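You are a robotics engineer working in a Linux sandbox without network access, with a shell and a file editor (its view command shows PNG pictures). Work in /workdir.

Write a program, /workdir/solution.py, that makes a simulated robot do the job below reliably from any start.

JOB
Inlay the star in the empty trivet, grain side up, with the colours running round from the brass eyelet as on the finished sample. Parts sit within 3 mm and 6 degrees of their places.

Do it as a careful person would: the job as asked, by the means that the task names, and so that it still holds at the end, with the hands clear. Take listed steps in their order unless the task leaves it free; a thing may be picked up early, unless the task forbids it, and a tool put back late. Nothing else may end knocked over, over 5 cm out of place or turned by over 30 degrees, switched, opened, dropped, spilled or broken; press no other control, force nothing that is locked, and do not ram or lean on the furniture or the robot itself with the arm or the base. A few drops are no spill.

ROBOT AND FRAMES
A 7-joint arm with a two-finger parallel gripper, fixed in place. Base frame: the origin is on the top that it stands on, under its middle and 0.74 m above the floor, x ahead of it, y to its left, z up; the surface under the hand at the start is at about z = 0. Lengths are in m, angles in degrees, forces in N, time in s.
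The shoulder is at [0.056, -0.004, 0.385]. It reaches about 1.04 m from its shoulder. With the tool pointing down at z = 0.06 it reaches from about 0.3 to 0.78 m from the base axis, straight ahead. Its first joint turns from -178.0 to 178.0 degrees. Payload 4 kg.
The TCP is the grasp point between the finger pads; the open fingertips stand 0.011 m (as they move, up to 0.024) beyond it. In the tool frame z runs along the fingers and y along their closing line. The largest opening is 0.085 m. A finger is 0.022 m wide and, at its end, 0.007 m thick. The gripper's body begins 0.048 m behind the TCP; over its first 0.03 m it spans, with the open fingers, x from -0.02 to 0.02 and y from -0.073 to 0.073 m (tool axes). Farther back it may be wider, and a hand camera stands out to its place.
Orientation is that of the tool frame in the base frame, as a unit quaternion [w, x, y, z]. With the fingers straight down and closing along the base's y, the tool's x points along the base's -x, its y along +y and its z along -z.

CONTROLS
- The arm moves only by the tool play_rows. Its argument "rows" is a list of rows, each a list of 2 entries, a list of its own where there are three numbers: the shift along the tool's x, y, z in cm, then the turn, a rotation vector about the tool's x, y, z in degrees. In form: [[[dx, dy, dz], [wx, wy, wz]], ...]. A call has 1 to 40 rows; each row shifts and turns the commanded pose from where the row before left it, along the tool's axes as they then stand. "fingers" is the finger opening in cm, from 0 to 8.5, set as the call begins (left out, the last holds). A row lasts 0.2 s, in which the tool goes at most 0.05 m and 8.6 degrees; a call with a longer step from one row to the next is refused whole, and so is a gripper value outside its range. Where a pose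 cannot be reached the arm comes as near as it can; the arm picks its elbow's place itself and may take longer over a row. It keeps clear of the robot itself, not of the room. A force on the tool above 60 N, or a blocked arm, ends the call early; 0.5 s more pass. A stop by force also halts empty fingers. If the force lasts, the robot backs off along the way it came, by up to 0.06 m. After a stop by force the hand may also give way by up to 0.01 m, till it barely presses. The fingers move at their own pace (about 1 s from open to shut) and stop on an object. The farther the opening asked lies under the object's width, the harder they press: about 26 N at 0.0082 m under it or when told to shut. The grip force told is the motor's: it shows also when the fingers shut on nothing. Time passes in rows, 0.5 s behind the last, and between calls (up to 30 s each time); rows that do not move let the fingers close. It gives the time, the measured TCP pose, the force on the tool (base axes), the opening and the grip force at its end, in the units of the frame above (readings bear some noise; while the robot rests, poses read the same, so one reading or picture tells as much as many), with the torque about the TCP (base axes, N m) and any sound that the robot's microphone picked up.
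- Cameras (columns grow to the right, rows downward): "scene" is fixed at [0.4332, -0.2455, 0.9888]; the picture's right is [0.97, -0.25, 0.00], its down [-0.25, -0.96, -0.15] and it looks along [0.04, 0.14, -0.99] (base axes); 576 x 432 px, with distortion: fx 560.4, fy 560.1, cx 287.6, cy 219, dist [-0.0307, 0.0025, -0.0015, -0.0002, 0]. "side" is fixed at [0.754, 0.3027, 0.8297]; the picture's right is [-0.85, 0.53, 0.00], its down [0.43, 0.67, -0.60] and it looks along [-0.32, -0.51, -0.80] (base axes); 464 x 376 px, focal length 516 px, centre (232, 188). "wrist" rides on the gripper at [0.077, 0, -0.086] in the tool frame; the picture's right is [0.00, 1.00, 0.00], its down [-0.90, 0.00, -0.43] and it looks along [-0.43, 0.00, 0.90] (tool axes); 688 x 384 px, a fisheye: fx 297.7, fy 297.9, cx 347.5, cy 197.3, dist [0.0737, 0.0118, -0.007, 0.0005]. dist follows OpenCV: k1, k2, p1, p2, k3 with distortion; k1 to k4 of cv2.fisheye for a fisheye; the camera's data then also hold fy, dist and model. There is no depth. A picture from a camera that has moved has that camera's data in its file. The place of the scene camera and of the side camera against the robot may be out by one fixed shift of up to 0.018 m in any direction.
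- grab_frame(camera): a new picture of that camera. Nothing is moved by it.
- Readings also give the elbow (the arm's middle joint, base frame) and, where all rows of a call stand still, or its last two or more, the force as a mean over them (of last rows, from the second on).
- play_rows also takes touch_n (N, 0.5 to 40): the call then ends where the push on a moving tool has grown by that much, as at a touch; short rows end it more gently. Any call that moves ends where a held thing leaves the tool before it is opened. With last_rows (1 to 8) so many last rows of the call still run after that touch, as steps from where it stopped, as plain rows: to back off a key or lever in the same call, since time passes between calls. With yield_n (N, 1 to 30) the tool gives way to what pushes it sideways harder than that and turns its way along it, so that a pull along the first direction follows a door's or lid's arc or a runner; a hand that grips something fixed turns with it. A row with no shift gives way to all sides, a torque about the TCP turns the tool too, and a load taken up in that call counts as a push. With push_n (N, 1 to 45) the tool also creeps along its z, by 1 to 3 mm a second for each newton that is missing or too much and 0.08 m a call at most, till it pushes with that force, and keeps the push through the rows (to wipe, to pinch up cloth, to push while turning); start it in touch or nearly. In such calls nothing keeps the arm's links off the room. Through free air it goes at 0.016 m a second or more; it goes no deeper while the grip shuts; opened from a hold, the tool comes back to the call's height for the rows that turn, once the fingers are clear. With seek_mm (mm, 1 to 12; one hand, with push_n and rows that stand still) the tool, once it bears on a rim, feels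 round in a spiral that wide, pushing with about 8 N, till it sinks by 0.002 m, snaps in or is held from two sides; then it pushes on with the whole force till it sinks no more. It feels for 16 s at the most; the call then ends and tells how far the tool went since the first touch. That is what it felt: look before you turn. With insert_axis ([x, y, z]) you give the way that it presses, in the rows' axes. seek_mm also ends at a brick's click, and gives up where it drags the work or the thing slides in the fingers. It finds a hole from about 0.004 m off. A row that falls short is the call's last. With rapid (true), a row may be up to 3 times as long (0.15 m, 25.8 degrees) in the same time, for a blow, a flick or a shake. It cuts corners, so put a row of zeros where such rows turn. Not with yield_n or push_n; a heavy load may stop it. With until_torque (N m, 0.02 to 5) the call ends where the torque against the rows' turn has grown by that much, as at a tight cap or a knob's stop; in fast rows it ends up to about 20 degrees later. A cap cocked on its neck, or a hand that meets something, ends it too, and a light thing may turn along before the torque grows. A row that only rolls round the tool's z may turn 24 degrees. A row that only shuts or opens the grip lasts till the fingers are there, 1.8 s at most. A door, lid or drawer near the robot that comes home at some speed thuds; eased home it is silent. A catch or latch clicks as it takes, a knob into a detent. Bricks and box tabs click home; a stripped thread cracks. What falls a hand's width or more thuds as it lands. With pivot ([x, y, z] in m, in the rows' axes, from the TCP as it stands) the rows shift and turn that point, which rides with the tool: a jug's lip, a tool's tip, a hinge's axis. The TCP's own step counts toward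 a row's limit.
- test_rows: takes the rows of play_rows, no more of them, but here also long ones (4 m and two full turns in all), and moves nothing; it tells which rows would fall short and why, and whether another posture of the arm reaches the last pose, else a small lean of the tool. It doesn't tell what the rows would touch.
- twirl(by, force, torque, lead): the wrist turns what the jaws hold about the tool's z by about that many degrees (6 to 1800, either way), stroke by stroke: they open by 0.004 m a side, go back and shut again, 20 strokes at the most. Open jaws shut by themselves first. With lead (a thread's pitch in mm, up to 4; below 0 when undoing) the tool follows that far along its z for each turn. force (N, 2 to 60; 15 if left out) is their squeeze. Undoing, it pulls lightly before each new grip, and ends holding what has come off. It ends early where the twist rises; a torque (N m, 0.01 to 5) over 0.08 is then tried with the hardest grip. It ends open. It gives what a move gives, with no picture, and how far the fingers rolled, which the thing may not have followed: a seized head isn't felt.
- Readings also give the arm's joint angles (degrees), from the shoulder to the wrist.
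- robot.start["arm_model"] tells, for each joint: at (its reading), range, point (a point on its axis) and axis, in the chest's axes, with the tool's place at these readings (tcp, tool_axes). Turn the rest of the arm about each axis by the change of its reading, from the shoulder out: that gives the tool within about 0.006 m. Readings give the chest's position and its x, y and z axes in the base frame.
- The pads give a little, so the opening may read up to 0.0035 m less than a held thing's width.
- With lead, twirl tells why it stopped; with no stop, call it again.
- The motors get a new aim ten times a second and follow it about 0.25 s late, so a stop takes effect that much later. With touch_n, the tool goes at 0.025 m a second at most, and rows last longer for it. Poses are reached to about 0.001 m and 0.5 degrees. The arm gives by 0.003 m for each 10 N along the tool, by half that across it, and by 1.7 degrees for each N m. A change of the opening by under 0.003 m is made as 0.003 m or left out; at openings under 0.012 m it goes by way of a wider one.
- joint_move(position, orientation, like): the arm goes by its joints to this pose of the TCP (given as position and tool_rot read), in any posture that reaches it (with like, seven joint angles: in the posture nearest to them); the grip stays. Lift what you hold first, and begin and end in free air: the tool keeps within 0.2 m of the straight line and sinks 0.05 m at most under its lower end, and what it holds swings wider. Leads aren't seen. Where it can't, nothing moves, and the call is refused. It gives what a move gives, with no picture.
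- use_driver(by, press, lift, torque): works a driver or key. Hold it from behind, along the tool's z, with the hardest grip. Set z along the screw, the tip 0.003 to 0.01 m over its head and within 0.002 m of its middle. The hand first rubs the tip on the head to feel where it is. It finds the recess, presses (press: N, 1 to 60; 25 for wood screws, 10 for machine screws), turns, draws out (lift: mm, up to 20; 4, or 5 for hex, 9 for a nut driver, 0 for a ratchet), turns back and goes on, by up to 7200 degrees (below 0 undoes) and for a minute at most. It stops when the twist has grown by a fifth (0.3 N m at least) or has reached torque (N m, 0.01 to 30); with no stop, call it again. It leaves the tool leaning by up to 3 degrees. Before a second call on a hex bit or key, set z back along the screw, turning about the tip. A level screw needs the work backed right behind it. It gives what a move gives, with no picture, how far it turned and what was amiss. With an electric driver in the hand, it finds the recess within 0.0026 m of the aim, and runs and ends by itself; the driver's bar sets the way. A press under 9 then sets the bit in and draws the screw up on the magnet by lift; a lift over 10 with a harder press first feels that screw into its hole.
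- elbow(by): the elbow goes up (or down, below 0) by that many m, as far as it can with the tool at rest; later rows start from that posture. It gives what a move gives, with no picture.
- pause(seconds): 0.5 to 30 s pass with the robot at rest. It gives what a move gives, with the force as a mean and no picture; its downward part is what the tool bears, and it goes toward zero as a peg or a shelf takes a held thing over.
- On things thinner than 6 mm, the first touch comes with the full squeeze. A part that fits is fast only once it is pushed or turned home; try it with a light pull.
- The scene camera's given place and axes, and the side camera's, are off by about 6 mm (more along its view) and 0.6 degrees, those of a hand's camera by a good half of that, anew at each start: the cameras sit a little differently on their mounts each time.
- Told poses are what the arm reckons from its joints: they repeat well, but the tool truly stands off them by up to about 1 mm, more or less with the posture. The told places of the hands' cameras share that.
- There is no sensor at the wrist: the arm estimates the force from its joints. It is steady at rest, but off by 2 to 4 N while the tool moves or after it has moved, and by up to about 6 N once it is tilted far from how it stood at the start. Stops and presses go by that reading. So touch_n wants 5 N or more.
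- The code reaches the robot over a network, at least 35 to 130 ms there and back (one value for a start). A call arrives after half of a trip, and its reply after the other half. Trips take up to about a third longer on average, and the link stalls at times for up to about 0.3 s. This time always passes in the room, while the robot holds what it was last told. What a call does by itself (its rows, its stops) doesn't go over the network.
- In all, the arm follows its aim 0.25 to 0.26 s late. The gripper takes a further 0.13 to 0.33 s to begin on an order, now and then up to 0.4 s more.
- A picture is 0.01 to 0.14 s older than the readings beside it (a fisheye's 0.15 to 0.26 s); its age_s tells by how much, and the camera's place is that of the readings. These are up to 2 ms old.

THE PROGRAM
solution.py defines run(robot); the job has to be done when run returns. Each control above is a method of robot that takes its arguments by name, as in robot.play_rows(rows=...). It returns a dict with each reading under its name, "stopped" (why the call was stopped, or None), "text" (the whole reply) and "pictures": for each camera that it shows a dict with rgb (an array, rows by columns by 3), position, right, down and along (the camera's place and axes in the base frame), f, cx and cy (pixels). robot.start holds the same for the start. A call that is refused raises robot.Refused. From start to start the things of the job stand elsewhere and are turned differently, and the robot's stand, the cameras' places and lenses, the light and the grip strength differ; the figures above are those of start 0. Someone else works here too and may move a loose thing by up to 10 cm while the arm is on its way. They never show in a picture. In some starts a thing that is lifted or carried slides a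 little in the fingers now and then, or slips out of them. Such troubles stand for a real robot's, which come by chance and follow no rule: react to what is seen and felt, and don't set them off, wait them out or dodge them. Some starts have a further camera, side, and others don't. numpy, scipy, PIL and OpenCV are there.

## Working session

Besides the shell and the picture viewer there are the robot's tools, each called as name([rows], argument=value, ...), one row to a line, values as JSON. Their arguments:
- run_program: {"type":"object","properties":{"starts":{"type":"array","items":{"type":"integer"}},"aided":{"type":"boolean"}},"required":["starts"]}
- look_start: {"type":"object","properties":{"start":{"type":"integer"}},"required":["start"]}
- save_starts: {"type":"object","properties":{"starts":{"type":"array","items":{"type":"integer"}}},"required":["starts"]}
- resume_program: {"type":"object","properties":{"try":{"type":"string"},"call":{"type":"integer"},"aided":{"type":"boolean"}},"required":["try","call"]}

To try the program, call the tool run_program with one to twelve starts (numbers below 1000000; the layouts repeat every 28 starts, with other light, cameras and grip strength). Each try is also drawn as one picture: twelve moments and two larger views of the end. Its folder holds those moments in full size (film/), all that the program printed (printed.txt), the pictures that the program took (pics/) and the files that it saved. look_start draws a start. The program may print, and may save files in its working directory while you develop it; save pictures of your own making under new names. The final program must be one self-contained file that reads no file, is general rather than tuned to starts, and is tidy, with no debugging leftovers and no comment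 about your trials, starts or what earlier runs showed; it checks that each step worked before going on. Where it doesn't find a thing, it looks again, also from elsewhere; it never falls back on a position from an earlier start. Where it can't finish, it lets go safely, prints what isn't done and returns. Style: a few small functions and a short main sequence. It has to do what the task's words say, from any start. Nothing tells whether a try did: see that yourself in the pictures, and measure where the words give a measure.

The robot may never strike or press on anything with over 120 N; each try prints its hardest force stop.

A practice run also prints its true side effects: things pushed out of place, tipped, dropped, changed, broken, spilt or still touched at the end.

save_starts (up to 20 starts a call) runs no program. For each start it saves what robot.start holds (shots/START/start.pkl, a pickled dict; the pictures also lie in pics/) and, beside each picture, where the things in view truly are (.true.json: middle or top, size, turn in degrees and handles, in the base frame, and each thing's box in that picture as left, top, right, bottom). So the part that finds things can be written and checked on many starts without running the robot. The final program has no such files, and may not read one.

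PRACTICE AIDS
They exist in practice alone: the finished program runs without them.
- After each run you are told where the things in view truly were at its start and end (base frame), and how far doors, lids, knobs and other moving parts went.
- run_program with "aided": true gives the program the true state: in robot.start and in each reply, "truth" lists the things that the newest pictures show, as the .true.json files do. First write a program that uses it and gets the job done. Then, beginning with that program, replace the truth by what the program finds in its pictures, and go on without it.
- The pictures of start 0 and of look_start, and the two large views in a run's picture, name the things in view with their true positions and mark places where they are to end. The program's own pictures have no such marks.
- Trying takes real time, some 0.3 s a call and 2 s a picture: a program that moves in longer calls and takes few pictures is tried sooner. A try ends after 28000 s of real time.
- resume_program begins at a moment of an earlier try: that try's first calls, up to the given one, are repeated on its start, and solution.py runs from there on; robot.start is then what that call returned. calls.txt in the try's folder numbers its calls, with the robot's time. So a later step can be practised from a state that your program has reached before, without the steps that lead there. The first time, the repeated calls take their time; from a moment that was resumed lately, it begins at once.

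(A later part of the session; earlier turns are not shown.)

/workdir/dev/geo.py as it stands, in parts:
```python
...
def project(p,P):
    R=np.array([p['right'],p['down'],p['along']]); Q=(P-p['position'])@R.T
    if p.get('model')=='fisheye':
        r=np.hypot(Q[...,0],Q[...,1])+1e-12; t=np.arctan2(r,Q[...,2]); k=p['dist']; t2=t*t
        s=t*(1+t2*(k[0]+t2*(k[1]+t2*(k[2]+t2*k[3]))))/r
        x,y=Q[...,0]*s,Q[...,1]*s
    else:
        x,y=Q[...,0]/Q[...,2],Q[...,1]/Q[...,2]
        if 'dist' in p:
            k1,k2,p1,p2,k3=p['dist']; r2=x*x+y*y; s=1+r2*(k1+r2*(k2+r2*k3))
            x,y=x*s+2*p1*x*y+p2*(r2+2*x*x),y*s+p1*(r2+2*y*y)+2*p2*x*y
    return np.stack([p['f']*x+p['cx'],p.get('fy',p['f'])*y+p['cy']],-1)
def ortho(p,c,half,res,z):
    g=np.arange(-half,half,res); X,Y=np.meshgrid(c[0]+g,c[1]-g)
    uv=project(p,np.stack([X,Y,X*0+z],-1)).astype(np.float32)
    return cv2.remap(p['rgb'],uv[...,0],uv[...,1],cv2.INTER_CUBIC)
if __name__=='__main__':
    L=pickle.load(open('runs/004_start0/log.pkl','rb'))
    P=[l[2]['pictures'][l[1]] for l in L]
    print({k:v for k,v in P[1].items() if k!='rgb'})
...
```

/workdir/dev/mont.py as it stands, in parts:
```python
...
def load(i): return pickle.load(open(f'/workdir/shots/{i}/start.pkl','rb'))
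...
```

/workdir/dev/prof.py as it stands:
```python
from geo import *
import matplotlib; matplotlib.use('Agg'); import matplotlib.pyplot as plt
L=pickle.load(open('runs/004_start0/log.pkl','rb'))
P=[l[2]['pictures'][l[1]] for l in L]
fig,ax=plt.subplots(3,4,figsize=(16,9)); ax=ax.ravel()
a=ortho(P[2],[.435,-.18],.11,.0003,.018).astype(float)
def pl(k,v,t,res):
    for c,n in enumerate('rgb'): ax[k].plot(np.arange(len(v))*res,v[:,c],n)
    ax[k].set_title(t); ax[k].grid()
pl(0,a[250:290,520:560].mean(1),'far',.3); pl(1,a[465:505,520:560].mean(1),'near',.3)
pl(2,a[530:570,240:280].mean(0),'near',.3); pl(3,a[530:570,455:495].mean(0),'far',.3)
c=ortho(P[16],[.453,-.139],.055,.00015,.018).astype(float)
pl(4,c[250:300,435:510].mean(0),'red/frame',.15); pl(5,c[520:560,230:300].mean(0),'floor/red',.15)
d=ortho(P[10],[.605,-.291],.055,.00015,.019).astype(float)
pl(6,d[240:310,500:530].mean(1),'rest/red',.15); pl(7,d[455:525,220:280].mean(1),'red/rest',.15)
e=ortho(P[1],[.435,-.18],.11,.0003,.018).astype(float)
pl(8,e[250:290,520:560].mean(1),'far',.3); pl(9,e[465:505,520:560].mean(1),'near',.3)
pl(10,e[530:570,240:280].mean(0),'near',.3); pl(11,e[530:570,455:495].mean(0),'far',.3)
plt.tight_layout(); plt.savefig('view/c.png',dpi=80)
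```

View /workdir/view/c.png

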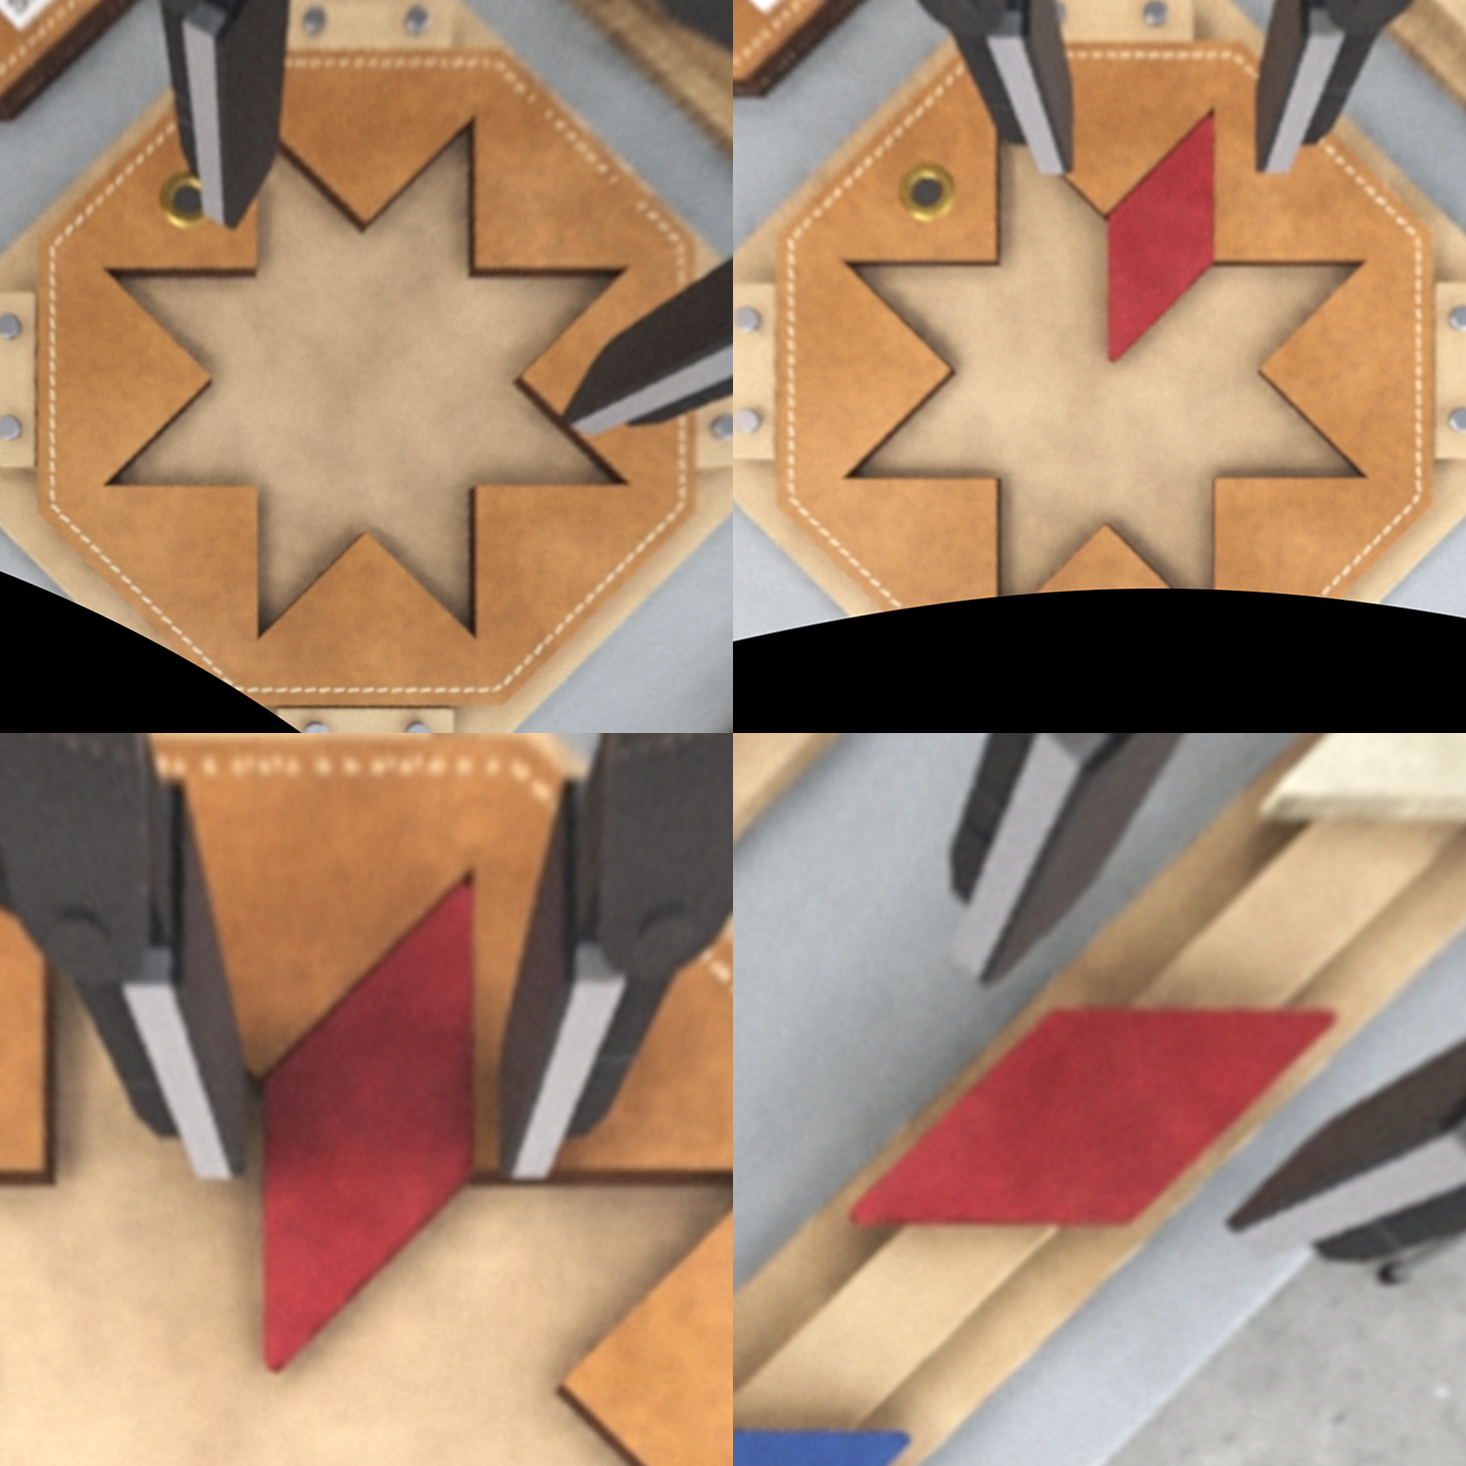

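```bash
cd /workdir; echo $PYTHONPATH; python3 dev/prof.py
```

```text
  File "/workdir/dev/prof.py", line 2, in <module>
    import matplotlib; matplotlib.use('Agg'); import matplotlib.pyplot as plt
    ^^^^^^^^^^^^^^^^^
ModuleNotFoundError: No module named 'matplotlib'
```

```bash
cd /workdir; cat > dev/prof.py <<'E'
from geo import *
L=pickle.load(open('runs/004_start0/log.pkl','rb'))
P=[l[2]['pictures'][l[1]] for l in L]
W=np.full((3*260,4*360,3),255,np.uint8)
def pl(k,v,t,res):
    ox,oy=k%4*360,k//4*260
    for x in np.arange(0,len(v)*res,1): cv2.line(W,(int(ox+x*28),oy),(int(ox+x*28),oy+255),(220,220,220))
    for c,col in enumerate([(0,0,255),(0,160,0),(255,0,0)]):
        cv2.polylines(W,[np.stack([ox+np.arange(len(v))*res*28,oy+255-v[:,c]],1).astype(np.int32)],False,col,1,cv2.LINE_AA)
    cv2.putText(W,t,(ox+5,oy+20),0,.6,(0,0,0))
a=ortho(P[2],[.435,-.18],.11,.0003,.018).astype(float)
pl(0,a[250:290,520:560].mean(1),'far',.3); pl(1,a[465:505,520:560].mean(1),'near',.3)
pl(2,a[530:570,240:280].mean(0),'near',.3); pl(3,a[530:570,455:495].mean(0),'far',.3)
c=ortho(P[16],[.453,-.139],.055,.00015,.018).astype(float)
pl(4,c[250:300,435:510].mean(0),'red/frame',.15); pl(5,c[520:560,230:300].mean(0),'floor/red',.15)
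d=ortho(P[10],[.605,-.291],.055,.00015,.019).astype(float)
pl(6,d[240:310,500:530].mean(1),'rest/red',.15); pl(7,d[455:525,220:280].mean(1),'red/rest',.15)
e=ortho(P[1],[.435,-.18],.11,.0003,.018).astype(float)
pl(8,e[250:290,520:560].mean(1),'far',.3); pl(9,e[465:505,520:560].mean(1),'near',.3)
pl(10,e[530:570,240:280].mean(0),'near',.3); pl(11,e[530:570,455:495].mean(0),'far',.3)
cv2.imwrite('view/c.png',W)
E
python3 dev/prof.py
```

```text
(no output)
```

View /workdir/view/c.png

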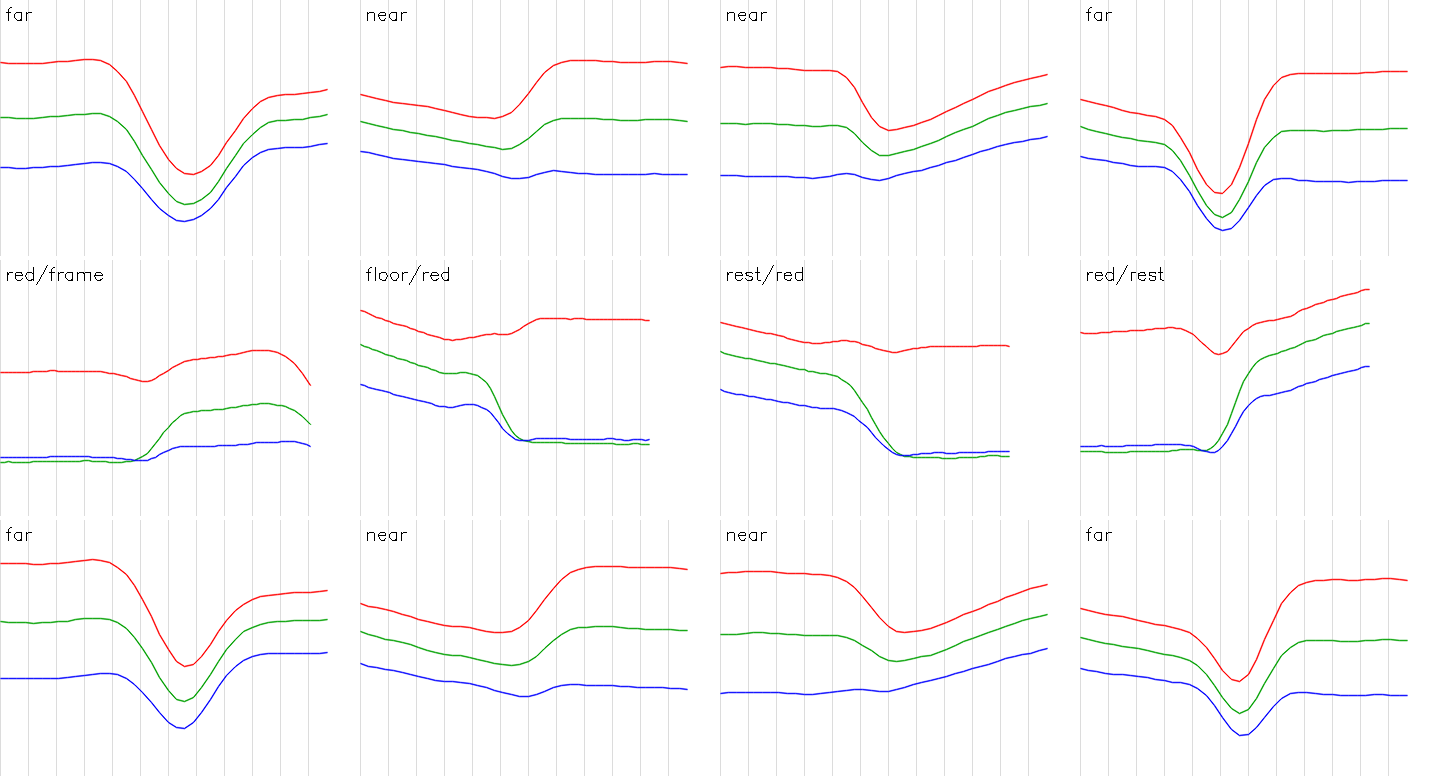

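```bash
cd /workdir; cat > dev/ba.py <<'E'
from geo import *
from scipy.spatial.transform import Rotation as Rot
from scipy.optimize import least_squares
from scipy.ndimage import map_coordinates, gaussian_filter1d
def fix(p,m):
    R=np.array([p['right'],p['down'],p['along']]); q=dict(p)
    q['position']=p['position']+m[:3]@R
    R2=Rot.from_rotvec(m[3:]).as_matrix().T@R
    q['right'],q['down'],q['along']=R2; return q
def rays(p,uv):
    xy=cv2.fisheye.undistortPoints(uv.reshape(-1,1,2).astype(float),np.array([[p['f'],0,p['cx']],[0,p['fy'],p['cy']],[0,0,1]]),p['dist']).reshape(-1,2)
    return np.c_[xy,np.ones(len(xy))]
def hit(p,d,z):
    D=d@np.array([p['right'],p['down'],p['along']]); return p['position']+D*((z-p['position'][2])/D[:,2])[:,None]
def star(w):
    a=np.radians(np.arange(16)*22.5); r=np.where(np.arange(16)%2,w/np.sin(np.pi/8),w*2**.5)
    return np.c_[r*np.cos(a),r*np.sin(a)]
def rhomb(h): return np.array([[h/np.sin(np.pi/8),0],[0,h/np.cos(np.pi/8)],[-h/np.sin(np.pi/8),0],[0,-h/np.cos(np.pi/8)]])
def r2(a): return np.array([[np.cos(a),-np.sin(a)],[np.sin(a),np.cos(a)]])
def samples(poly,n):
    b=np.roll(poly,-1,0); t=np.linspace(.15,.85,n)
    P=(poly[:,None]+(b-poly)[:,None]*t[None,:,None]).reshape(-1,2); T=np.repeat((b-poly)/np.linalg.norm(b-poly,axis=1)[:,None],n,0)
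    return P,T,np.c_[T[:,1],-T[:,0]]
def edges(p,P,T,N,z,reach,wts):
    s=np.arange(-reach,reach+1e-9,.0001); u=np.linspace(-.002,.002,5)
    G=P[:,None,None]+N[:,None,None]*s[None,:,None,None]+T[:,None,None]*u[None,None,:,None]
    uv=project(p,np.concatenate([G,np.full(G.shape[:-1]+(1,),z)],-1))
    sig=p['rgb'].astype(float)@wts
    v=map_coordinates(sig,[uv[...,1],uv[...,0]],order=3,cval=np.nan).mean(2)
    dark=map_coordinates(p['rgb'][...,0].astype(float),[uv[...,1],uv[...,0]],order=1).mean(2)
    g=gaussian_filter1d(v,3,axis=1,order=1,mode='nearest'); ok=np.isfinite(g).all(1); g=np.nan_to_num(g)
    k=g.argmax(1).clip(1,len(s)-2); i=np.arange(len(k)); a,b,c=g[i,k-1],g[i,k],g[i,k+1]
    d=s[k]+.0001*(.5*(a-c)/np.minimum(a-2*b+c,-1e-9)).clip(-1,1)
    ok&=(b>1)&(k>2)&(k<len(s)-3)
    Q=P+N*d[:,None]
    return rays(p,project(p,np.c_[Q,np.full(len(Q),z)])),ok
if __name__=='__main__':
    L=pickle.load(open('runs/004_start0/log.pkl','rb'))
    P=[l[2]['pictures'][l[1]] for l in L]
    V=[P[i] for i in (0,1,2,3,4,5,6,8,14,15)]
    x=np.r_[np.zeros(6),.435,-.18,np.pi/4,.0336]; z=.018
    for reach in (.006,.003,.0015,.0015):
        obs=[]
        for p in V:
            A,T,N=samples(star(x[9])@r2(x[8]).T+x[6:8],6)
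            obs.append(edges(fix(p,x[:6]),A,T,N,z,reach,np.array([1,0,-1.])))
        def res(x,split=False):
            A,T,N=samples(star(x[9])@r2(x[8]).T+x[6:8],6)
            o=[((hit(fix(p,x[:6]),d,z)[:,:2]-A)*N).sum(1)[ok]*1000 for p,(d,ok) in zip(V,obs)]
            return o if split else np.concatenate(o)
        x=least_squares(res,x,loss='cauchy',f_scale=.2,x_scale=.001).x
        print(np.round(x[:3]*1000,2),np.round(np.degrees(x[3:6]),2),np.round(x[6:8],5),np.degrees(x[8]),x[9],[(len(o),round(np.median(abs(o)),2)) for o in res(x,True)])
    for p,(d,ok) in zip(V,obs):
        def r1(y):
            A,T,N=samples(star(x[9])@r2(y[2]).T+y[:2],6)
            return ((hit(fix(p,x[:6]),d,y[3])[:,:2]-A)*N).sum(1)[ok]*1000
        o=least_squares(r1,np.r_[x[6:9],z],loss='cauchy',f_scale=.2,x_scale=.001); y=o.x
        print(np.round((y[:2]-x[6:8])*1000,2),round(np.degrees(y[2]),2),round(y[3]*1000,2),round(np.median(abs(o.fun)),3))
    for i,c,zz in [(9,[.605,-.291,np.radians(22.5)],.019),(10,[.605,-.291,np.radians(22.5)],.019),(11,[.605,-.291,np.radians(22.5)],.019),(16,[.453,-.139,np.radians(67.5)],.018),(17,[.453,-.139,np.radians(67.5)],.018)]:
        p=fix(P[i],x[:6]); y=np.r_[c,.0166]
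        for reach in (.004,.0015,.0015):
            A,T,N=samples(rhomb(y[3])@r2(y[2]).T+y[:2],8)
            d,ok=edges(p,A,T,N,zz,reach,np.array([-1,1,0.]))
            def r1(y):
                A,T,N=samples(rhomb(y[3])@r2(y[2]).T+y[:2],8)
                return ((hit(p,d,zz)[:,:2]-A)*N).sum(1)[ok]*1000
            o=least_squares(r1,y,loss='cauchy',f_scale=.2,x_scale=.001); y=o.x
        print(i,np.round(y[:2],5),round(np.degrees(y[2]),2),y[3],ok.sum(),np.median(abs(o.fun)),np.linalg.norm(y[:2]-x[6:8]))
E
python3 dev/ba.py
```

```text
[ 0.25  1.88 -5.72] [-0.07  0.42 -0.38] [ 0.43473 -0.18006] 45.59423675817498 0.03401217111337322 [(96, np.float64(0.25)), (96, np.float64(0.5)), (91, np.float64(0.19)), (96, np.float64(0.89)), (90, np.float64(0.97)), (96, np.float64(0.1)), (90, np.float64(0.14)), (78, np.float64(0.11)), (63, np.float64(0.08)), (60, np.float64(0.07))]
[ 0.25  1.88 -5.7 ] [-0.07  0.42 -0.36] [ 0.43474 -0.18006] 45.57578105467744 0.03400614032333531 [(95, np.float64(0.24)), (96, np.float64(0.52)), (92, np.float64(0.15)), (96, np.float64(0.91)), (91, np.float64(0.98)), (96, np.float64(0.11)), (90, np.float64(0.12)), (77, np.float64(0.1)), (62, np.float64(0.07)), (62, np.float64(0.06))]
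[ 0.25  1.88 -5.75] [-0.07  0.42 -0.35] [ 0.43473 -0.18006] 45.575867059052534 0.034015272287340206 [(95, np.float64(0.24)), (96, np.float64(0.51)), (92, np.float64(0.16)), (96, np.float64(0.79)), (90, np.float64(0.87)), (96, np.float64(0.11)), (90, np.float64(0.12)), (77, np.float64(0.1)), (64, np.float64(0.07)), (63, np.float64(0.06))]
[ 0.25  1.88 -5.75] [-0.07  0.42 -0.35] [ 0.43473 -0.18006] 45.575763529315914 0.03401489472301149 [(95, np.float64(0.24)), (96, np.float64(0.51)), (92, np.float64(0.16)), (96, np.float64(0.79)), (90, np.float64(0.87)), (96, np.float64(0.11)), (90, np.float64(0.12)), (77, np.float64(0.1)), (64, np.float64(0.07)), (63, np.float64(0.06))]
[-0.11 -0.4 ] 45.74 19.92 0.209
[ 0.08 -0.51] 45.55 17.39 0.057
[-0.04 -0.02] 45.55 18.53 0.061
[-0.8  -0.02] 45.6 18.5 0.079
[ 0.2  -1.09] 45.54 17.8 0.088
[0.24 0.24] 45.61 18.51 0.094
[-0.2 -0.2] 45.49 17.55 0.073
[-0.16  0.17] 45.55 17.7 0.061
[0.   0.04] 45.59 17.78 0.06
[-0.09 -0.02] 45.55 17.88 0.049
9 [ 0.60314 -0.29151] 22.63 0.01648095174684768 32 0.08506661211074547 0.2019400930859256
10 [ 0.60487 -0.29037] 23.37 0.01668147786679279 32 0.08928050025928982 0.20276289661336683
11 [ 0.60338 -0.291  ] 23.4 0.01663010656894607 32 0.1475529439611159 0.2018586836500537
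16 [ 0.45176 -0.14015] 68.66 0.01668464754665614 32 0.15266999098295603 0.043392698156877164
17 [ 0.45165 -0.1395 ] 68.47 0.01653806727246829 32 0.0866708005122 0.04395373925742266
```

```bash
cd /workdir; cat > dev/base.py <<'E'
import pickle, time
import numpy as np
from scipy.spatial.transform import Rotation as Rot
R0=np.diag([-1.,1,-1])
def rz(d): return Rot.from_euler('z',d,degrees=True).as_matrix()
def rot_of(r):
    w,x,y,z=r['tool_rot']; return Rot.from_quat([x,y,z,w]).as_matrix()
def yaw_of(r):
    M=rot_of(r)@R0; return np.degrees(np.arctan2(M[1,0],M[0,0]))
class A:
    def __init__(s,robot):
        s.robot=robot; s.r=robot.start; s.log=[]; s.p=np.array(s.r['position']); s.R=rot_of(s.r); s.yaw=yaw_of(s.r)
    def go(s,p,yaw,step=0.03,still=0,**kw):
        p0=s.p; y0=s.yaw; dy=yaw-y0
        n=int(max(1,np.ceil(np.linalg.norm(np.array(p)-p0)/step),np.ceil(abs(dy)/8)))
        rows=[];pp=p0;Rp=s.R
        for i in range(1,n+1):
            pi=p0+(np.array(p)-p0)*i/n; Ri=rz(y0+dy*i/n)@R0
            rows.append([(Rp.T@(pi-pp)*100).tolist(),Rot.from_matrix(Rp.T@Ri).as_rotvec(degrees=True).tolist()])
            pp,Rp=pi,Ri
        s.r=s.robot.play_rows(rows=rows+[[[0,0,0],[0,0,0]]]*still,**kw)
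        s.p,s.R,s.yaw=pp,Rp,yaw
        r=s.r
        print('go',np.round(p,4),round(yaw,1),'err',np.round((r['position']-pp)*1000,1),np.round(Rot.from_matrix(rot_of(r)@Rp.T).as_rotvec(degrees=True),2),'F',r['ft_force'],'gap',r['finger_gap'],r['finger_force'],r['stopped'],'t',r['time_s'],r['joint angles'])
        return s.r
    def pic(s,tag,cam='wrist'):
        r=s.robot.grab_frame(camera=cam)
        s.log.append((tag,cam,dict(r),{k:v for k,v in s.r.items() if k!='pictures'},s.p.copy(),s.yaw))
        return r
    def save(s): pickle.dump(s.log,open('log.pkl','wb'))
E
cat dev/base.py > solution.py; cat >> solution.py <<'E'
def run(robot):
    a=A(robot)
    T=np.array([0.435,-0.18,0.018])
    def two(tag):
        a.pic(tag); a.r=robot.pause(seconds=0.7); a.pic(tag+' later')
    a.go(T+[0,0,0.1],90); two('down')
    p=T+[0,0,0.04]
    a.go(p,90); two('down')
    a.go(p,90); two('zero')
    for d in ([.0002,0,0],)*4+([-.0002,0,0],)*2+([0,.0005,0],)*3+([0,0,-.001],)*5+([0,0,-.005],[0,0,.01],[0,0,-.01]):
        p=p+d; a.go(p,90); a.r=robot.pause(seconds=0.5); a.pic(str(d))
    p=T+[0,0,0.06]
    for y in (90,135,180,225,270,225,180,135,90,45):
        a.go(p,y); two('yaw')
    a.save()
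E
cat > dev/an1.py <<'E'
from ba import *
L=pickle.load(open(sys.argv[1]+'/log.pkl','rb'))
m=np.r_[np.array([0.25,1.88,-5.75])/1000,np.radians([-0.07,0.42,-0.35])]
for l in L:
    p=fix(l[2]['pictures']['wrist'],m); y=np.array([.43473,-.18006,np.radians(45.57),.018])
    for reach in (.003,.0015):
        A,T,N=samples(star(.034)@r2(y[2]).T+y[:2],6)
        d,ok=edges(p,A,T,N,y[3],reach,np.array([1,0,-1.]))
        def r1(y):
            A,T,N=samples(star(.034)@r2(y[2]).T+y[:2],6)
            return ((hit(p,d,y[3])[:,:2]-A)*N).sum(1)[ok]*1000
        o=least_squares(r1,y,loss='cauchy',f_scale=.2,x_scale=.001); y=o.x
    print(f'{l[0]:20s}',l[5],'told-cmd',np.round((l[3]['position']-l[4])*1000,1),'star',np.round((y[:2]-[.435,-.18])*1000,2),round(np.degrees(y[2]),2),round(y[3]*1000,2),round(np.median(abs(o.fun)),3))
E
```

```text
(no output)
```

run_program(starts=[0])

```text
start 0: the program ran to its end; ended at 70 s after 103 calls; force stops 0; side effects: none; picture: runs/005_start0/film.png
truly, at the start (base frame, m): leather diamond middle [0.605, -0.291, 0.016], turned 22.0 degrees; leather diamond middle [0.517, -0.023, 0.016], turned 113.0 degrees; leather diamond middle [0.74, -0.157, 0.016], turned 22.0 degrees; leather diamond middle [0.635, -0.046, 0.016], turned 113.0 degrees; leather diamond middle [0.563, 0.024, 0.016], turned 113.0 degrees; leather diamond middle [0.673, -0.224, 0.016], turned 22.0 degrees; leather diamond middle [0.588, -0.093, 0.016], turned 113.0 degrees; leather diamond middle [0.538, -0.357, 0.016], turned 22.0 degrees; leather trivet middle [0.435, -0.18, 0.013], turned 45.0 degrees; cap nut middle [0.124, -0.305, 0.01], turned -45.0 degrees; leather washer middle [0.079, -0.259, 0.004], turned -135.0 degrees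; leather washer middle [0.079, -0.35, 0.004], turned -135.0 degrees; long inlay rest middle [0.639, -0.257, 0.007], turned 45.0 degrees; leaflet middle [0.112, -0.551, 0.133], turned -135.0 degrees; leather washer middle [0.033, -0.305, 0.004], turned -135.0 degrees; finished sample middle [0.274, 0.022, 0.005], turned 44.0 degrees
truly, at the end (base frame, m): leather diamond middle [0.605, -0.291, 0.016], turned 22.0 degrees; leather diamond middle [0.517, -0.023, 0.016], turned 113.0 degrees; leather diamond middle [0.74, -0.157, 0.016], turned 22.0 degrees; leather diamond middle [0.635, -0.046, 0.016], turned 113.0 degrees; leather diamond middle [0.563, 0.024, 0.016], turned 113.0 degrees; leather diamond middle [0.673, -0.224, 0.016], turned 22.0 degrees; leather diamond middle [0.588, -0.093, 0.016], turned 113.0 degrees; leather diamond middle [0.538, -0.357, 0.016], turned 22.0 degrees; leather trivet middle [0.435, -0.18, 0.013], turned 45.0 degrees; short inlay rest middle [0.576, -0.034, 0.007], turned 45.0 degrees; long inlay rest middle [0.639, -0.257, 0.007], turned 45.0 degrees; finished sample middle [0.274, 0.022, 0.005], turned 44.0 degrees; cap nut middle [0.124, -0.305, 0.01], turned -45.0 degrees; leather washer middle [0.079, -0.259, 0.004], turned -135.0 degrees; leather washer middle [0.079, -0.35, 0.004], turned -135.0 degrees; leather washer middle [0.033, -0.214, 0.004], turned -135.0 degrees
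.8 [-32.8, 49.5, -10.2, 112.7, 23.2, 19.5, -85.8]
go [ 0.4354 -0.1785  0.054 ] 90 err [ 0.4 -0.1 -0.5] [ 0.16 -0.32  0.  ] F [0.3, -0.3, -0.2] gap 0.0852 0.1 None t 31.6 [-32.8, 49.6, -10.1, 112.7, 23.2, 19.4, -85.8]
go [ 0.4354 -0.1785  0.053 ] 90 err [ 0.1 -0.1 -0.5] [ 0.16 -0.32  0.  ] F [0.2, -0.5, -0.4] gap 0.0852 0.0 None t 33.4 [-32.7, 49.8, -10.1, 112.7, 23.2, 19.3, -85.8]
go [ 0.4354 -0.1785  0.048 ] 90 err [-0.4  0.  -0.4] [ 0.08 -0.24  0.  ] F [0.3, 0.6, 0.7] gap 0.0852 0.0 None t 35.2 [-32.5, 50.4, -9.6, 112.7, 23.3, 18.5, -85.9]
go [ 0.4354 -0.1785  0.058 ] 90 err [-0.1  0.1  0.1] [ 0.16 -0.32  0.  ] F [0.2, 0.6, -1.4] gap 0.0852 0.0 None t 37.1 [-32.9, 49.0, -10.3, 112.9, 22.8, 19.8, -85.5]
go [ 0.4354 -0.1785  0.048 ] 90 err [ 0.  -0.3 -0.3] [ 0.08 -0.24  0.  ] F [0.5, 1.8, 1.0] gap 0.0852 0.0 None t 38.9 [-32.4, 50.4, -9.5, 112.7, 23.0, 18.5, -85.6]
go [ 0.435 -0.18   0.078] 90 err [ 0.4 -0.8  0.5] [ 0.08 -0.08  0.  ] F [1.4, 0.4, -0.4] gap 0.0852 0.0 None t 41.0 [-34.5, 46.5, -12.4, 112.4, 22.9, 23.4, -85.3]
go [ 0.435 -0.18   0.078] 135 err [-0.4 -0.2  0.2] [0.04 0.11 0.08] F [1.1, 1.3, -0.3] gap 0.0852 0.1 None t 44.2 [-41.3, 48.5, -22.7, 112.2, 39.2, 27.3, -55.1]
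go [ 0.435 -0.18   0.078] 180 err [ 0.1 -0.4 -0.1] [-0.23  0.    0.  ] F [1.1, -0.1, 0.7] gap 0.0852 0.0 None t 47.3 [-48.0, 51.6, -33.2, 112.0, 52.7, 32.9, -21.8]
go [ 0.435 -0.18   0.078] 225 err [ 0.1  0.2 -0.2] [-0.17 -0.19  0.03] F [1.5, 1.0, -0.6] gap 0.0852 0.1 None t 50.4 [-53.7, 55.5, -42.7, 112.0, 62.3, 39.3, 15.4]
go [ 0.435 -0.18   0.078] 270 err [ 0.2 -0.3  0.2] [-0.16 -0.16  0.32] F [0.5, 1.9, -0.2] gap 0.0852 0.0 None t 53.5 [-58.5, 60.1, -51.5, 111.8, 69.0, 46.6, 56.0]
go [ 0.435 -0.18   0.078] 225 err [-0.2 -0.2  0.2] [-0.15  0.06 -0.08] F [1.4, 1.3, 0.3] gap 0.0852 0.0 None t 56.6 [-53.9, 55.7, -43.2, 111.6, 62.0, 40.1, 15.5]
go [ 0.435 -0.18   0.078] 180 err [0.1 0.  0.2] [0.11 0.11 0.11] F [1.0, 0.9, -0.6] gap 0.0852 0.1 None t 59.6 [-48.6, 51.9, -34.1, 111.8, 52.9, 33.5, -21.8]
go [ 0.435 -0.18   0.078] 135 err [-0.2 -0.4 -0.4] [-0.11  0.04 -0.03] F [0.9, 0.5, -0.2] gap 0.0852 0.1 None t 62.7 [-41.8, 48.7, -23.4, 112.2, 40.7, 27.4, -56.6]
go [ 0.435 -0.18   0.078] 90 err [-0.4 -0.6  0.1] [-0.08 -0.24 -0.08] F [1.1, 0.6, 0.1] gap 0.0852 0.1 None t 65.8 [-35.0, 46.6, -13.1, 112.7, 24.6, 23.2, -87.0]
go [ 0.435 -0.18   0.078] 45 err [ 0.  -0.6 -0.2] [-0.17 -0.19  0.03] F [1.0, 2.0, -0.4] gap 0.0852 0.2 None t 68.9 [-27.5, 45.6, -2.3, 113.0, 4.7, 21.2, -113.5]
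```

```bash
cd /workdir; python3 dev/an1.py runs/005_start0; head -14 runs/005_start0/printed.txt | cut -c1-200
```

```text
down                 90 told-cmd [ 0.3 -0.1 -0.1] star [-0.06 -0.62] 46.03 18.55 0.106
down later           90 told-cmd [-0.1 -0.3  0.1] star [-0.95 -0.33] 45.49 18.15 0.102
down                 90 told-cmd [-0.5 -0.2 -0.6] star [-0.89 -0.94] 45.48 17.76 0.051
down later           90 told-cmd [-0.7 -0.3 -0.2] star [-0.67 -0.43] 45.5 17.86 0.066
zero                 90 told-cmd [-0.8 -0.3 -0.3] star [-0.74 -0.43] 45.52 17.81 0.071
zero later           90 told-cmd [-0.7 -0.3 -0.3] star [-0.66 -0.43] 45.5 17.81 0.062
[0.0002, 0, 0]       90 told-cmd [ 0.1 -0.5 -0.1] star [-0.81 -0.27] 45.51 17.85 0.066
[0.0002, 0, 0]       90 told-cmd [-0.1 -0.5 -0.1] star [-0.81 -0.27] 45.5 17.87 0.077
[0.0002, 0, 0]       90 told-cmd [-0.3 -0.5 -0.1] star [-0.79 -0.38] 45.49 17.87 0.073
[0.0002, 0, 0]       90 told-cmd [-0.5 -0.5 -0.1] star [-0.79 -0.36] 45.48 17.87 0.065
[-0.0002, 0, 0]      90 told-cmd [-0.3 -0.5 -0.1] star [-0.81 -0.26] 45.52 17.88 0.058
[-0.0002, 0, 0]      90 told-cmd [-0.1 -0.5 -0.1] star [-0.8  -0.28] 45.49 17.88 0.087
[0, 0.0005, 0]       90 told-cmd [ 0.2 -0.1 -0.1] star [-0.82 -0.23] 45.52 17.81 0.081
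[0, 0.0005, 0]       90 told-cmd [ 0.1 -0.6 -0.2] star [-0.82 -0.28] 45.53 17.9 0.075
[0, 0.0005, 0]       90 told-cmd [ 0.3 -0.2  0. ] star [-0.79 -0.3 ] 45.5 17.98 0.075
[0, 0, -0.001]       90 told-cmd [ 0.4 -0.1 -0.4] star [-0.72 -0.33] 45.51 17.8 0.067
[0, 0, -0.001]       90 told-cmd [ 0.4 -0.2 -0.3] star [-0.73 -0.42] 45.51 18.1 0.065
[0, 0, -0.001]       90 told-cmd [ 0.4 -0.2 -0.2] star [-0.74 -0.41] 45.51 17.68 0.061
[0, 0, -0.001]       90 told-cmd [ 0.4 -0.1 -0.3] star [-0.88 -0.39] 45.51 17.69 0.06
[0, 0, -0.001]       90 told-cmd [ 0.3 -0.2 -0.3] star [-0.93 -0.33] 45.5 17.75 0.064
[0, 0, -0.005]       90 told-cmd [ 0.  -0.2 -0.2] star [-0.74 -0.19] 45.49 17.95 0.05
[0, 0, 0.01]         90 told-cmd [-0.1  0.1 -0.2] star [-0.63 -0.45] 45.5 17.82 0.055
[0, 0, -0.01]        90 told-cmd [ 0.  -0.2  0.1] star [-0.75 -0.16] 45.5 17.74 0.068
yaw                  90 told-cmd [ 0.4 -0.8  0.5] star [-0.42 -0.78] 45.49 18.27 0.078
yaw later            90 told-cmd [ 0.  -0.7 -0.2] star [-0.91 -0.46] 45.52 18.1 0.073
yaw                  135 told-cmd [-0.4 -0.2  0.2] star [-0.4  -0.95] 45.44 17.94 0.104
yaw later            135 told-cmd [ 0.1 -0.5  0.2] star [-0.6  -0.62] 45.52 17.92 0.091
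yaw                  180 told-cmd [ 0.1 -0.4 -0.1] star [-0.22 -1.08] 45.46 18.1 0.085
yaw later            180 told-cmd [ 0.3 -0.6  0.2] star [-0.2  -0.56] 45.53 17.95 0.099
yaw                  225 told-cmd [ 0.1  0.2 -0.2] star [ 0.16 -0.83] 45.49 18.24 0.08
yaw later            225 told-cmd [ 0.1  0.  -0.1] star [ 0.03 -0.39] 45.53 18.11 0.106
yaw                  270 told-cmd [ 0.2 -0.3  0.2] star [ 0.22 -0.31] 46.07 17.91 0.08
yaw later            270 told-cmd [-0.2 -0.5  0.4] star [ 0.08 -0.11] 45.57 17.88 0.081
yaw                  225 told-cmd [-0.2 -0.2  0.2] star [ 0.39 -0.44] 45.59 18.21 0.058
yaw later            225 told-cmd [-0.2 -0.2  0.2] star [ 0.2  -0.41] 45.55 18.03 0.093
yaw                  180 told-cmd [0.1 0.  0.2] star [ 0.14 -0.33] 45.46 18.03 0.086
yaw later            180 told-cmd [-0.2 -0.4  0.1] star [-0.19 -0.78] 45.53 17.93 0.088
yaw                  135 told-cmd [-0.2 -0.4 -0.4] star [-0.28 -0.22] 45.52 18.12 0.098
yaw later            135 told-cmd [-0.2 -0.4 -0.3] star [-0.37 -0.65] 45.5 17.96 0.104
yaw                  90 told-cmd [-0.4 -0.6  0.1] star [-0.73 -0.71] 45.42 18.43 0.091
yaw later            90 told-cmd [-0.4 -0.4  0.1] star [-0.85 -0.18] 45.52 17.78 0.087
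yaw                  45 told-cmd [ 0.  -0.6 -0.2] star [-0.72  0.51] 45.21 17.94 0.087
yaw later            45 told-cmd [ 0.  -0.4 -0.2] star [-0.99  0.26] 45.53 18.01 0.096
go [ 0.435 -0.18   0.118] 90 err [ 0.3 -0.1 -0.1] [ 0.   -0.16  0.16] F [0.7, 1.5, -0.5] gap 0.0852 0.0 None t 3.0 [-36.3, 41.4, -15.0, 112.1, 20.6, 28.8, -83.0]
go [ 0.435 -0.18   0.058] 90 err [-0.5 -0.2 -0.6] [ 0.16 -0.32  0.  ] F [1.9, 0.9, -0.3] gap 0.0852 0.0 None t 5.4 [-33.3, 49.1, -10.5, 112.7, 23.2, 20.0, -85.5]
go [ 0.435 -0.18   0.058] 90 err [-0.8 -0.3 -0.3] [ 0.16 -0.32  0.  ] F [1.5, 0.6, 0.1] gap 0.0852 0.1 None t 7.5 [-33.3, 49.0, -10.5, 112.8, 23.2, 19.9, -85.6]
go [ 0.4352 -0.18    0.058 ] 90 err [ 0.2 -0.6 -0.1] [ 0.16 -0.32  0.  ] F [0.9, 0.6, 0.2] gap 0.0852 0.0 None t 9.6 [-33.3, 49.1, -10.6, 112.6, 23.2, 20.1, -85.5]
go [ 0.4354 -0.18    0.058 ] 90 err [-0.1 -0.5 -0.1] [ 0.16 -0.32  0.  ] F [1.1, 0.3, 0.3] gap 0.0852 0.0 None t 11.4 [-33.3, 49.1, -10.5, 112.6, 23.2, 20.1, -85.5]
go [ 0.4356 -0.18    0.058 ] 90 err [-0.3 -0.5 -0.1] [ 0.16 -0.32  0.  ] F [0.9, 0.5, 0.3] gap 0.0852 0.0 None t 13.2 [-33.3, 49.1, -10.5, 112.6, 23.2, 20.1, -85.5]
go [ 0.4358 -0.18    0.058 ] 90 err [-0.5 -0.5 -0.1] [ 0.16 -0.32  0.  ] F [1.0, 0.6, 0.3] gap 0.0852 0.0 None t 15.1 [-33.3, 49.1, -10.5, 112.6, 23.2, 20.1, -85.5]
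go [ 0.4356 -0.18    0.058 ] 90 err [-0.3 -0.5 -0.1] [ 0.16 -0.32  0.  ] F [1.1, 0.5, 0.3] gap 0.0852 0.0 None t 16.9 [-33.3, 49.1, -10.5, 112.6, 23.2, 20.1, -85.5]
go [ 0.4354 -0.18    0.058 ] 90 err [-0.1 -0.5 -0.1] [ 0.16 -0.32  0.  ] F [1.1, 0.6, 0.4] gap 0.0852 0.0 None t 18.8 [-33.3, 49.1, -10.5, 112.6, 23.2, 20.1, -85.5]
go [ 0.4354 -0.1795  0.058 ] 90 err [ 0.2  0.  -0.2] [ 0.16 -0.32  0.  ] F [1.2, 0.2, 0.1] gap 0.0852 0.1 None t 20.6 [-33.1, 49.1, -10.5, 112.7, 23.1, 20.0, -85.6]
go [ 0.4354 -0.179   0.058 ] 90 err [ 0.1 -0.6 -0.2] [ 0.16 -0.32  0.  ] F [1.0, 0.4, 0.1] gap 0.0852 0.0 None t 22.4 [-33.2, 49.1, -10.5, 112.7, 23.1, 20.0, -85.6]
go [ 0.4354 -0.1785  0.058 ] 90 err [ 0.3 -0.1  0. ] [ 0.16 -0.32  0.  ] F [0.3, 0.5, -0.6] gap 0.0852 0.2 None t 24.3 [-33.0, 49.1, -10.5, 112.7, 23.1, 20.0, -85.7]
go [ 0.4354 -0.1785  0.057 ] 90 err [ 0.4 -0.1 -0.5] [ 0.16 -0.32  0.  ] F [0.3, 0.9, -1.1] gap 0.0852 0.1 None t 26.1 [-32.9, 49.2, -10.4, 112.7, 23.1, 19.8, -85.7]
go [ 0.4354 -0.1785  0.056 ] 90 err [ 0.4 -0.2 -0.4] [ 0.16 -0.32  0.  ] F [0.6, 0.5, -0.8] gap 0.0852 0.1 None t 27.9 [-32.9, 49.3, -10.3, 112.7, 23.1, 19.7, -85.8]
```

```bash
cd /workdir; python3 - <<'E'
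import pickle,cv2,numpy as np
L=pickle.load(open('runs/004_start0/log.pkl','rb'))
def c(i,x,y,w=100,h=100): return cv2.resize(L[i][2]['pictures']['wrist']['rgb'][y:y+h,x:x+w,::-1],(500,500),interpolation=cv2.INTER_CUBIC)
cv2.imwrite('view/c.png',np.vstack([np.hstack([c(10,300,280),c(2,0,10),c(8,20,30)]),np.hstack([c(14,60,220),c(14,295,150,130,130),c(17,0,40)])]))
E
```

```text
(no output)
```

View /workdir/view/c.png

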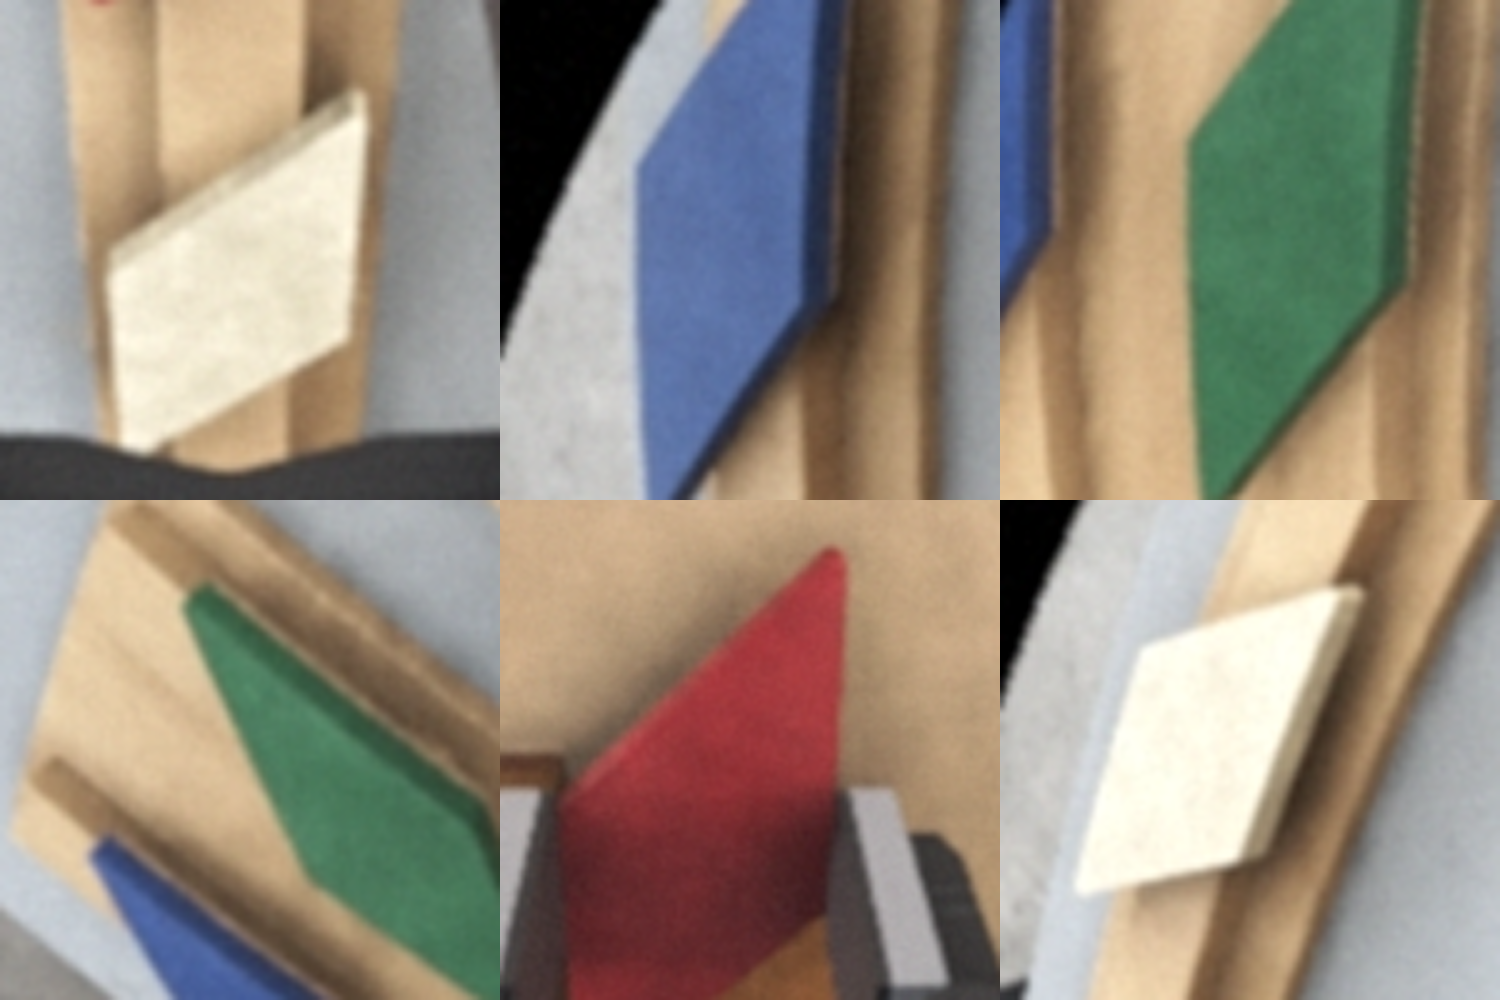

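```bash
cd /workdir; cat > dev/an2.py <<'E'
from ba import *
L=[l for l in pickle.load(open('runs/005_start0/log.pkl','rb')) if 'later' in l[0]]+[l for l in pickle.load(open('runs/004_start0/log.pkl','rb'))[:12] if l[1]=='wrist']
m=np.r_[np.array([0.25,1.88,-5.75])/1000,np.radians([-0.07,0.42,-0.35])]
D=[('r',.605,-.291,22.8),('r',.563,.024,113.3),('g',.74,-.157,22.8),('g',.588,-.093,113.3),('b',.635,-.046,113.3),('b',.538,-.357,22.8)]
W={'r':[-1,1,0.],'g':[1,-1,0.],'b':[1,0,-1.]}
out=[]
for l in L:
    p=fix(l[2]['pictures']['wrist'],m)
    for c,x,y,a in D:
        A,T,N=samples(rhomb(.0166)@r2(np.radians(a)).T+[x,y],8)
        uv=project(p,np.c_[A,np.full(32,.019)])
        if uv.min()<12 or uv[:,0].max()>670 or (uv[:,1].max()>215 and not(uv[:,1].max()<300 and abs(uv[:,0]-347).max()<50 and l[0][:2]=='d_')): continue
        d,ok=edges(p,A,T,N,.019,.009,np.array(W[c]))
        e=((hit(p,d,.019)[:,:2]-A)*N).sum(1).reshape(4,8)*1000
        if ok.mean()<.9: continue
        for k in (0,1):
            n=N[k*8]; tn=[((p['position'][:2]-A[j*8+4])@N[j*8])/(p['position'][2]-.019) for j in(k,k+2)]
            out.append((max(tn),33.2+np.median(e[k])+np.median(e[k+2]),c,np.linalg.norm(p['position']-[x,y,.019])))
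for o in sorted(out): print(f'{o[0]:.2f} {o[1]:.2f} {o[2]} {o[3]:.2f}',end=' | ')
E
python3 dev/an2.py
```

```text
-0.14 32.70 r 0.14 | -0.13 32.95 r 0.15 | -0.09 33.00 r 0.19 | 0.08 32.90 r 0.42 | 0.16 32.88 r 0.28 | 0.22 32.89 r 0.19 | 0.25 33.39 r 0.32 | 0.26 33.41 b 0.41 | 0.28 33.86 r 0.15 | 0.33 34.08 r 0.14 | 0.37 33.60 g 0.24 | 0.44 33.70 b 0.41 | 0.45 33.02 r 0.42 | 0.55 34.05 g 0.23 | 0.55 34.16 g 0.23 | 0.70 35.27 g 0.24 | 0.71 33.82 b 0.25 | 0.86 33.22 r 0.28 | 1.00 33.34 r 0.25 | 1.00 33.29 r 0.25 | 1.02 36.27 g 0.23 | 1.02 36.16 g 0.23 | 1.05 37.00 r 0.32 | 1.21 32.92 r 0.25 | 1.21 37.73 r 0.25 | 1.21 37.66 b 0.25 | 
```

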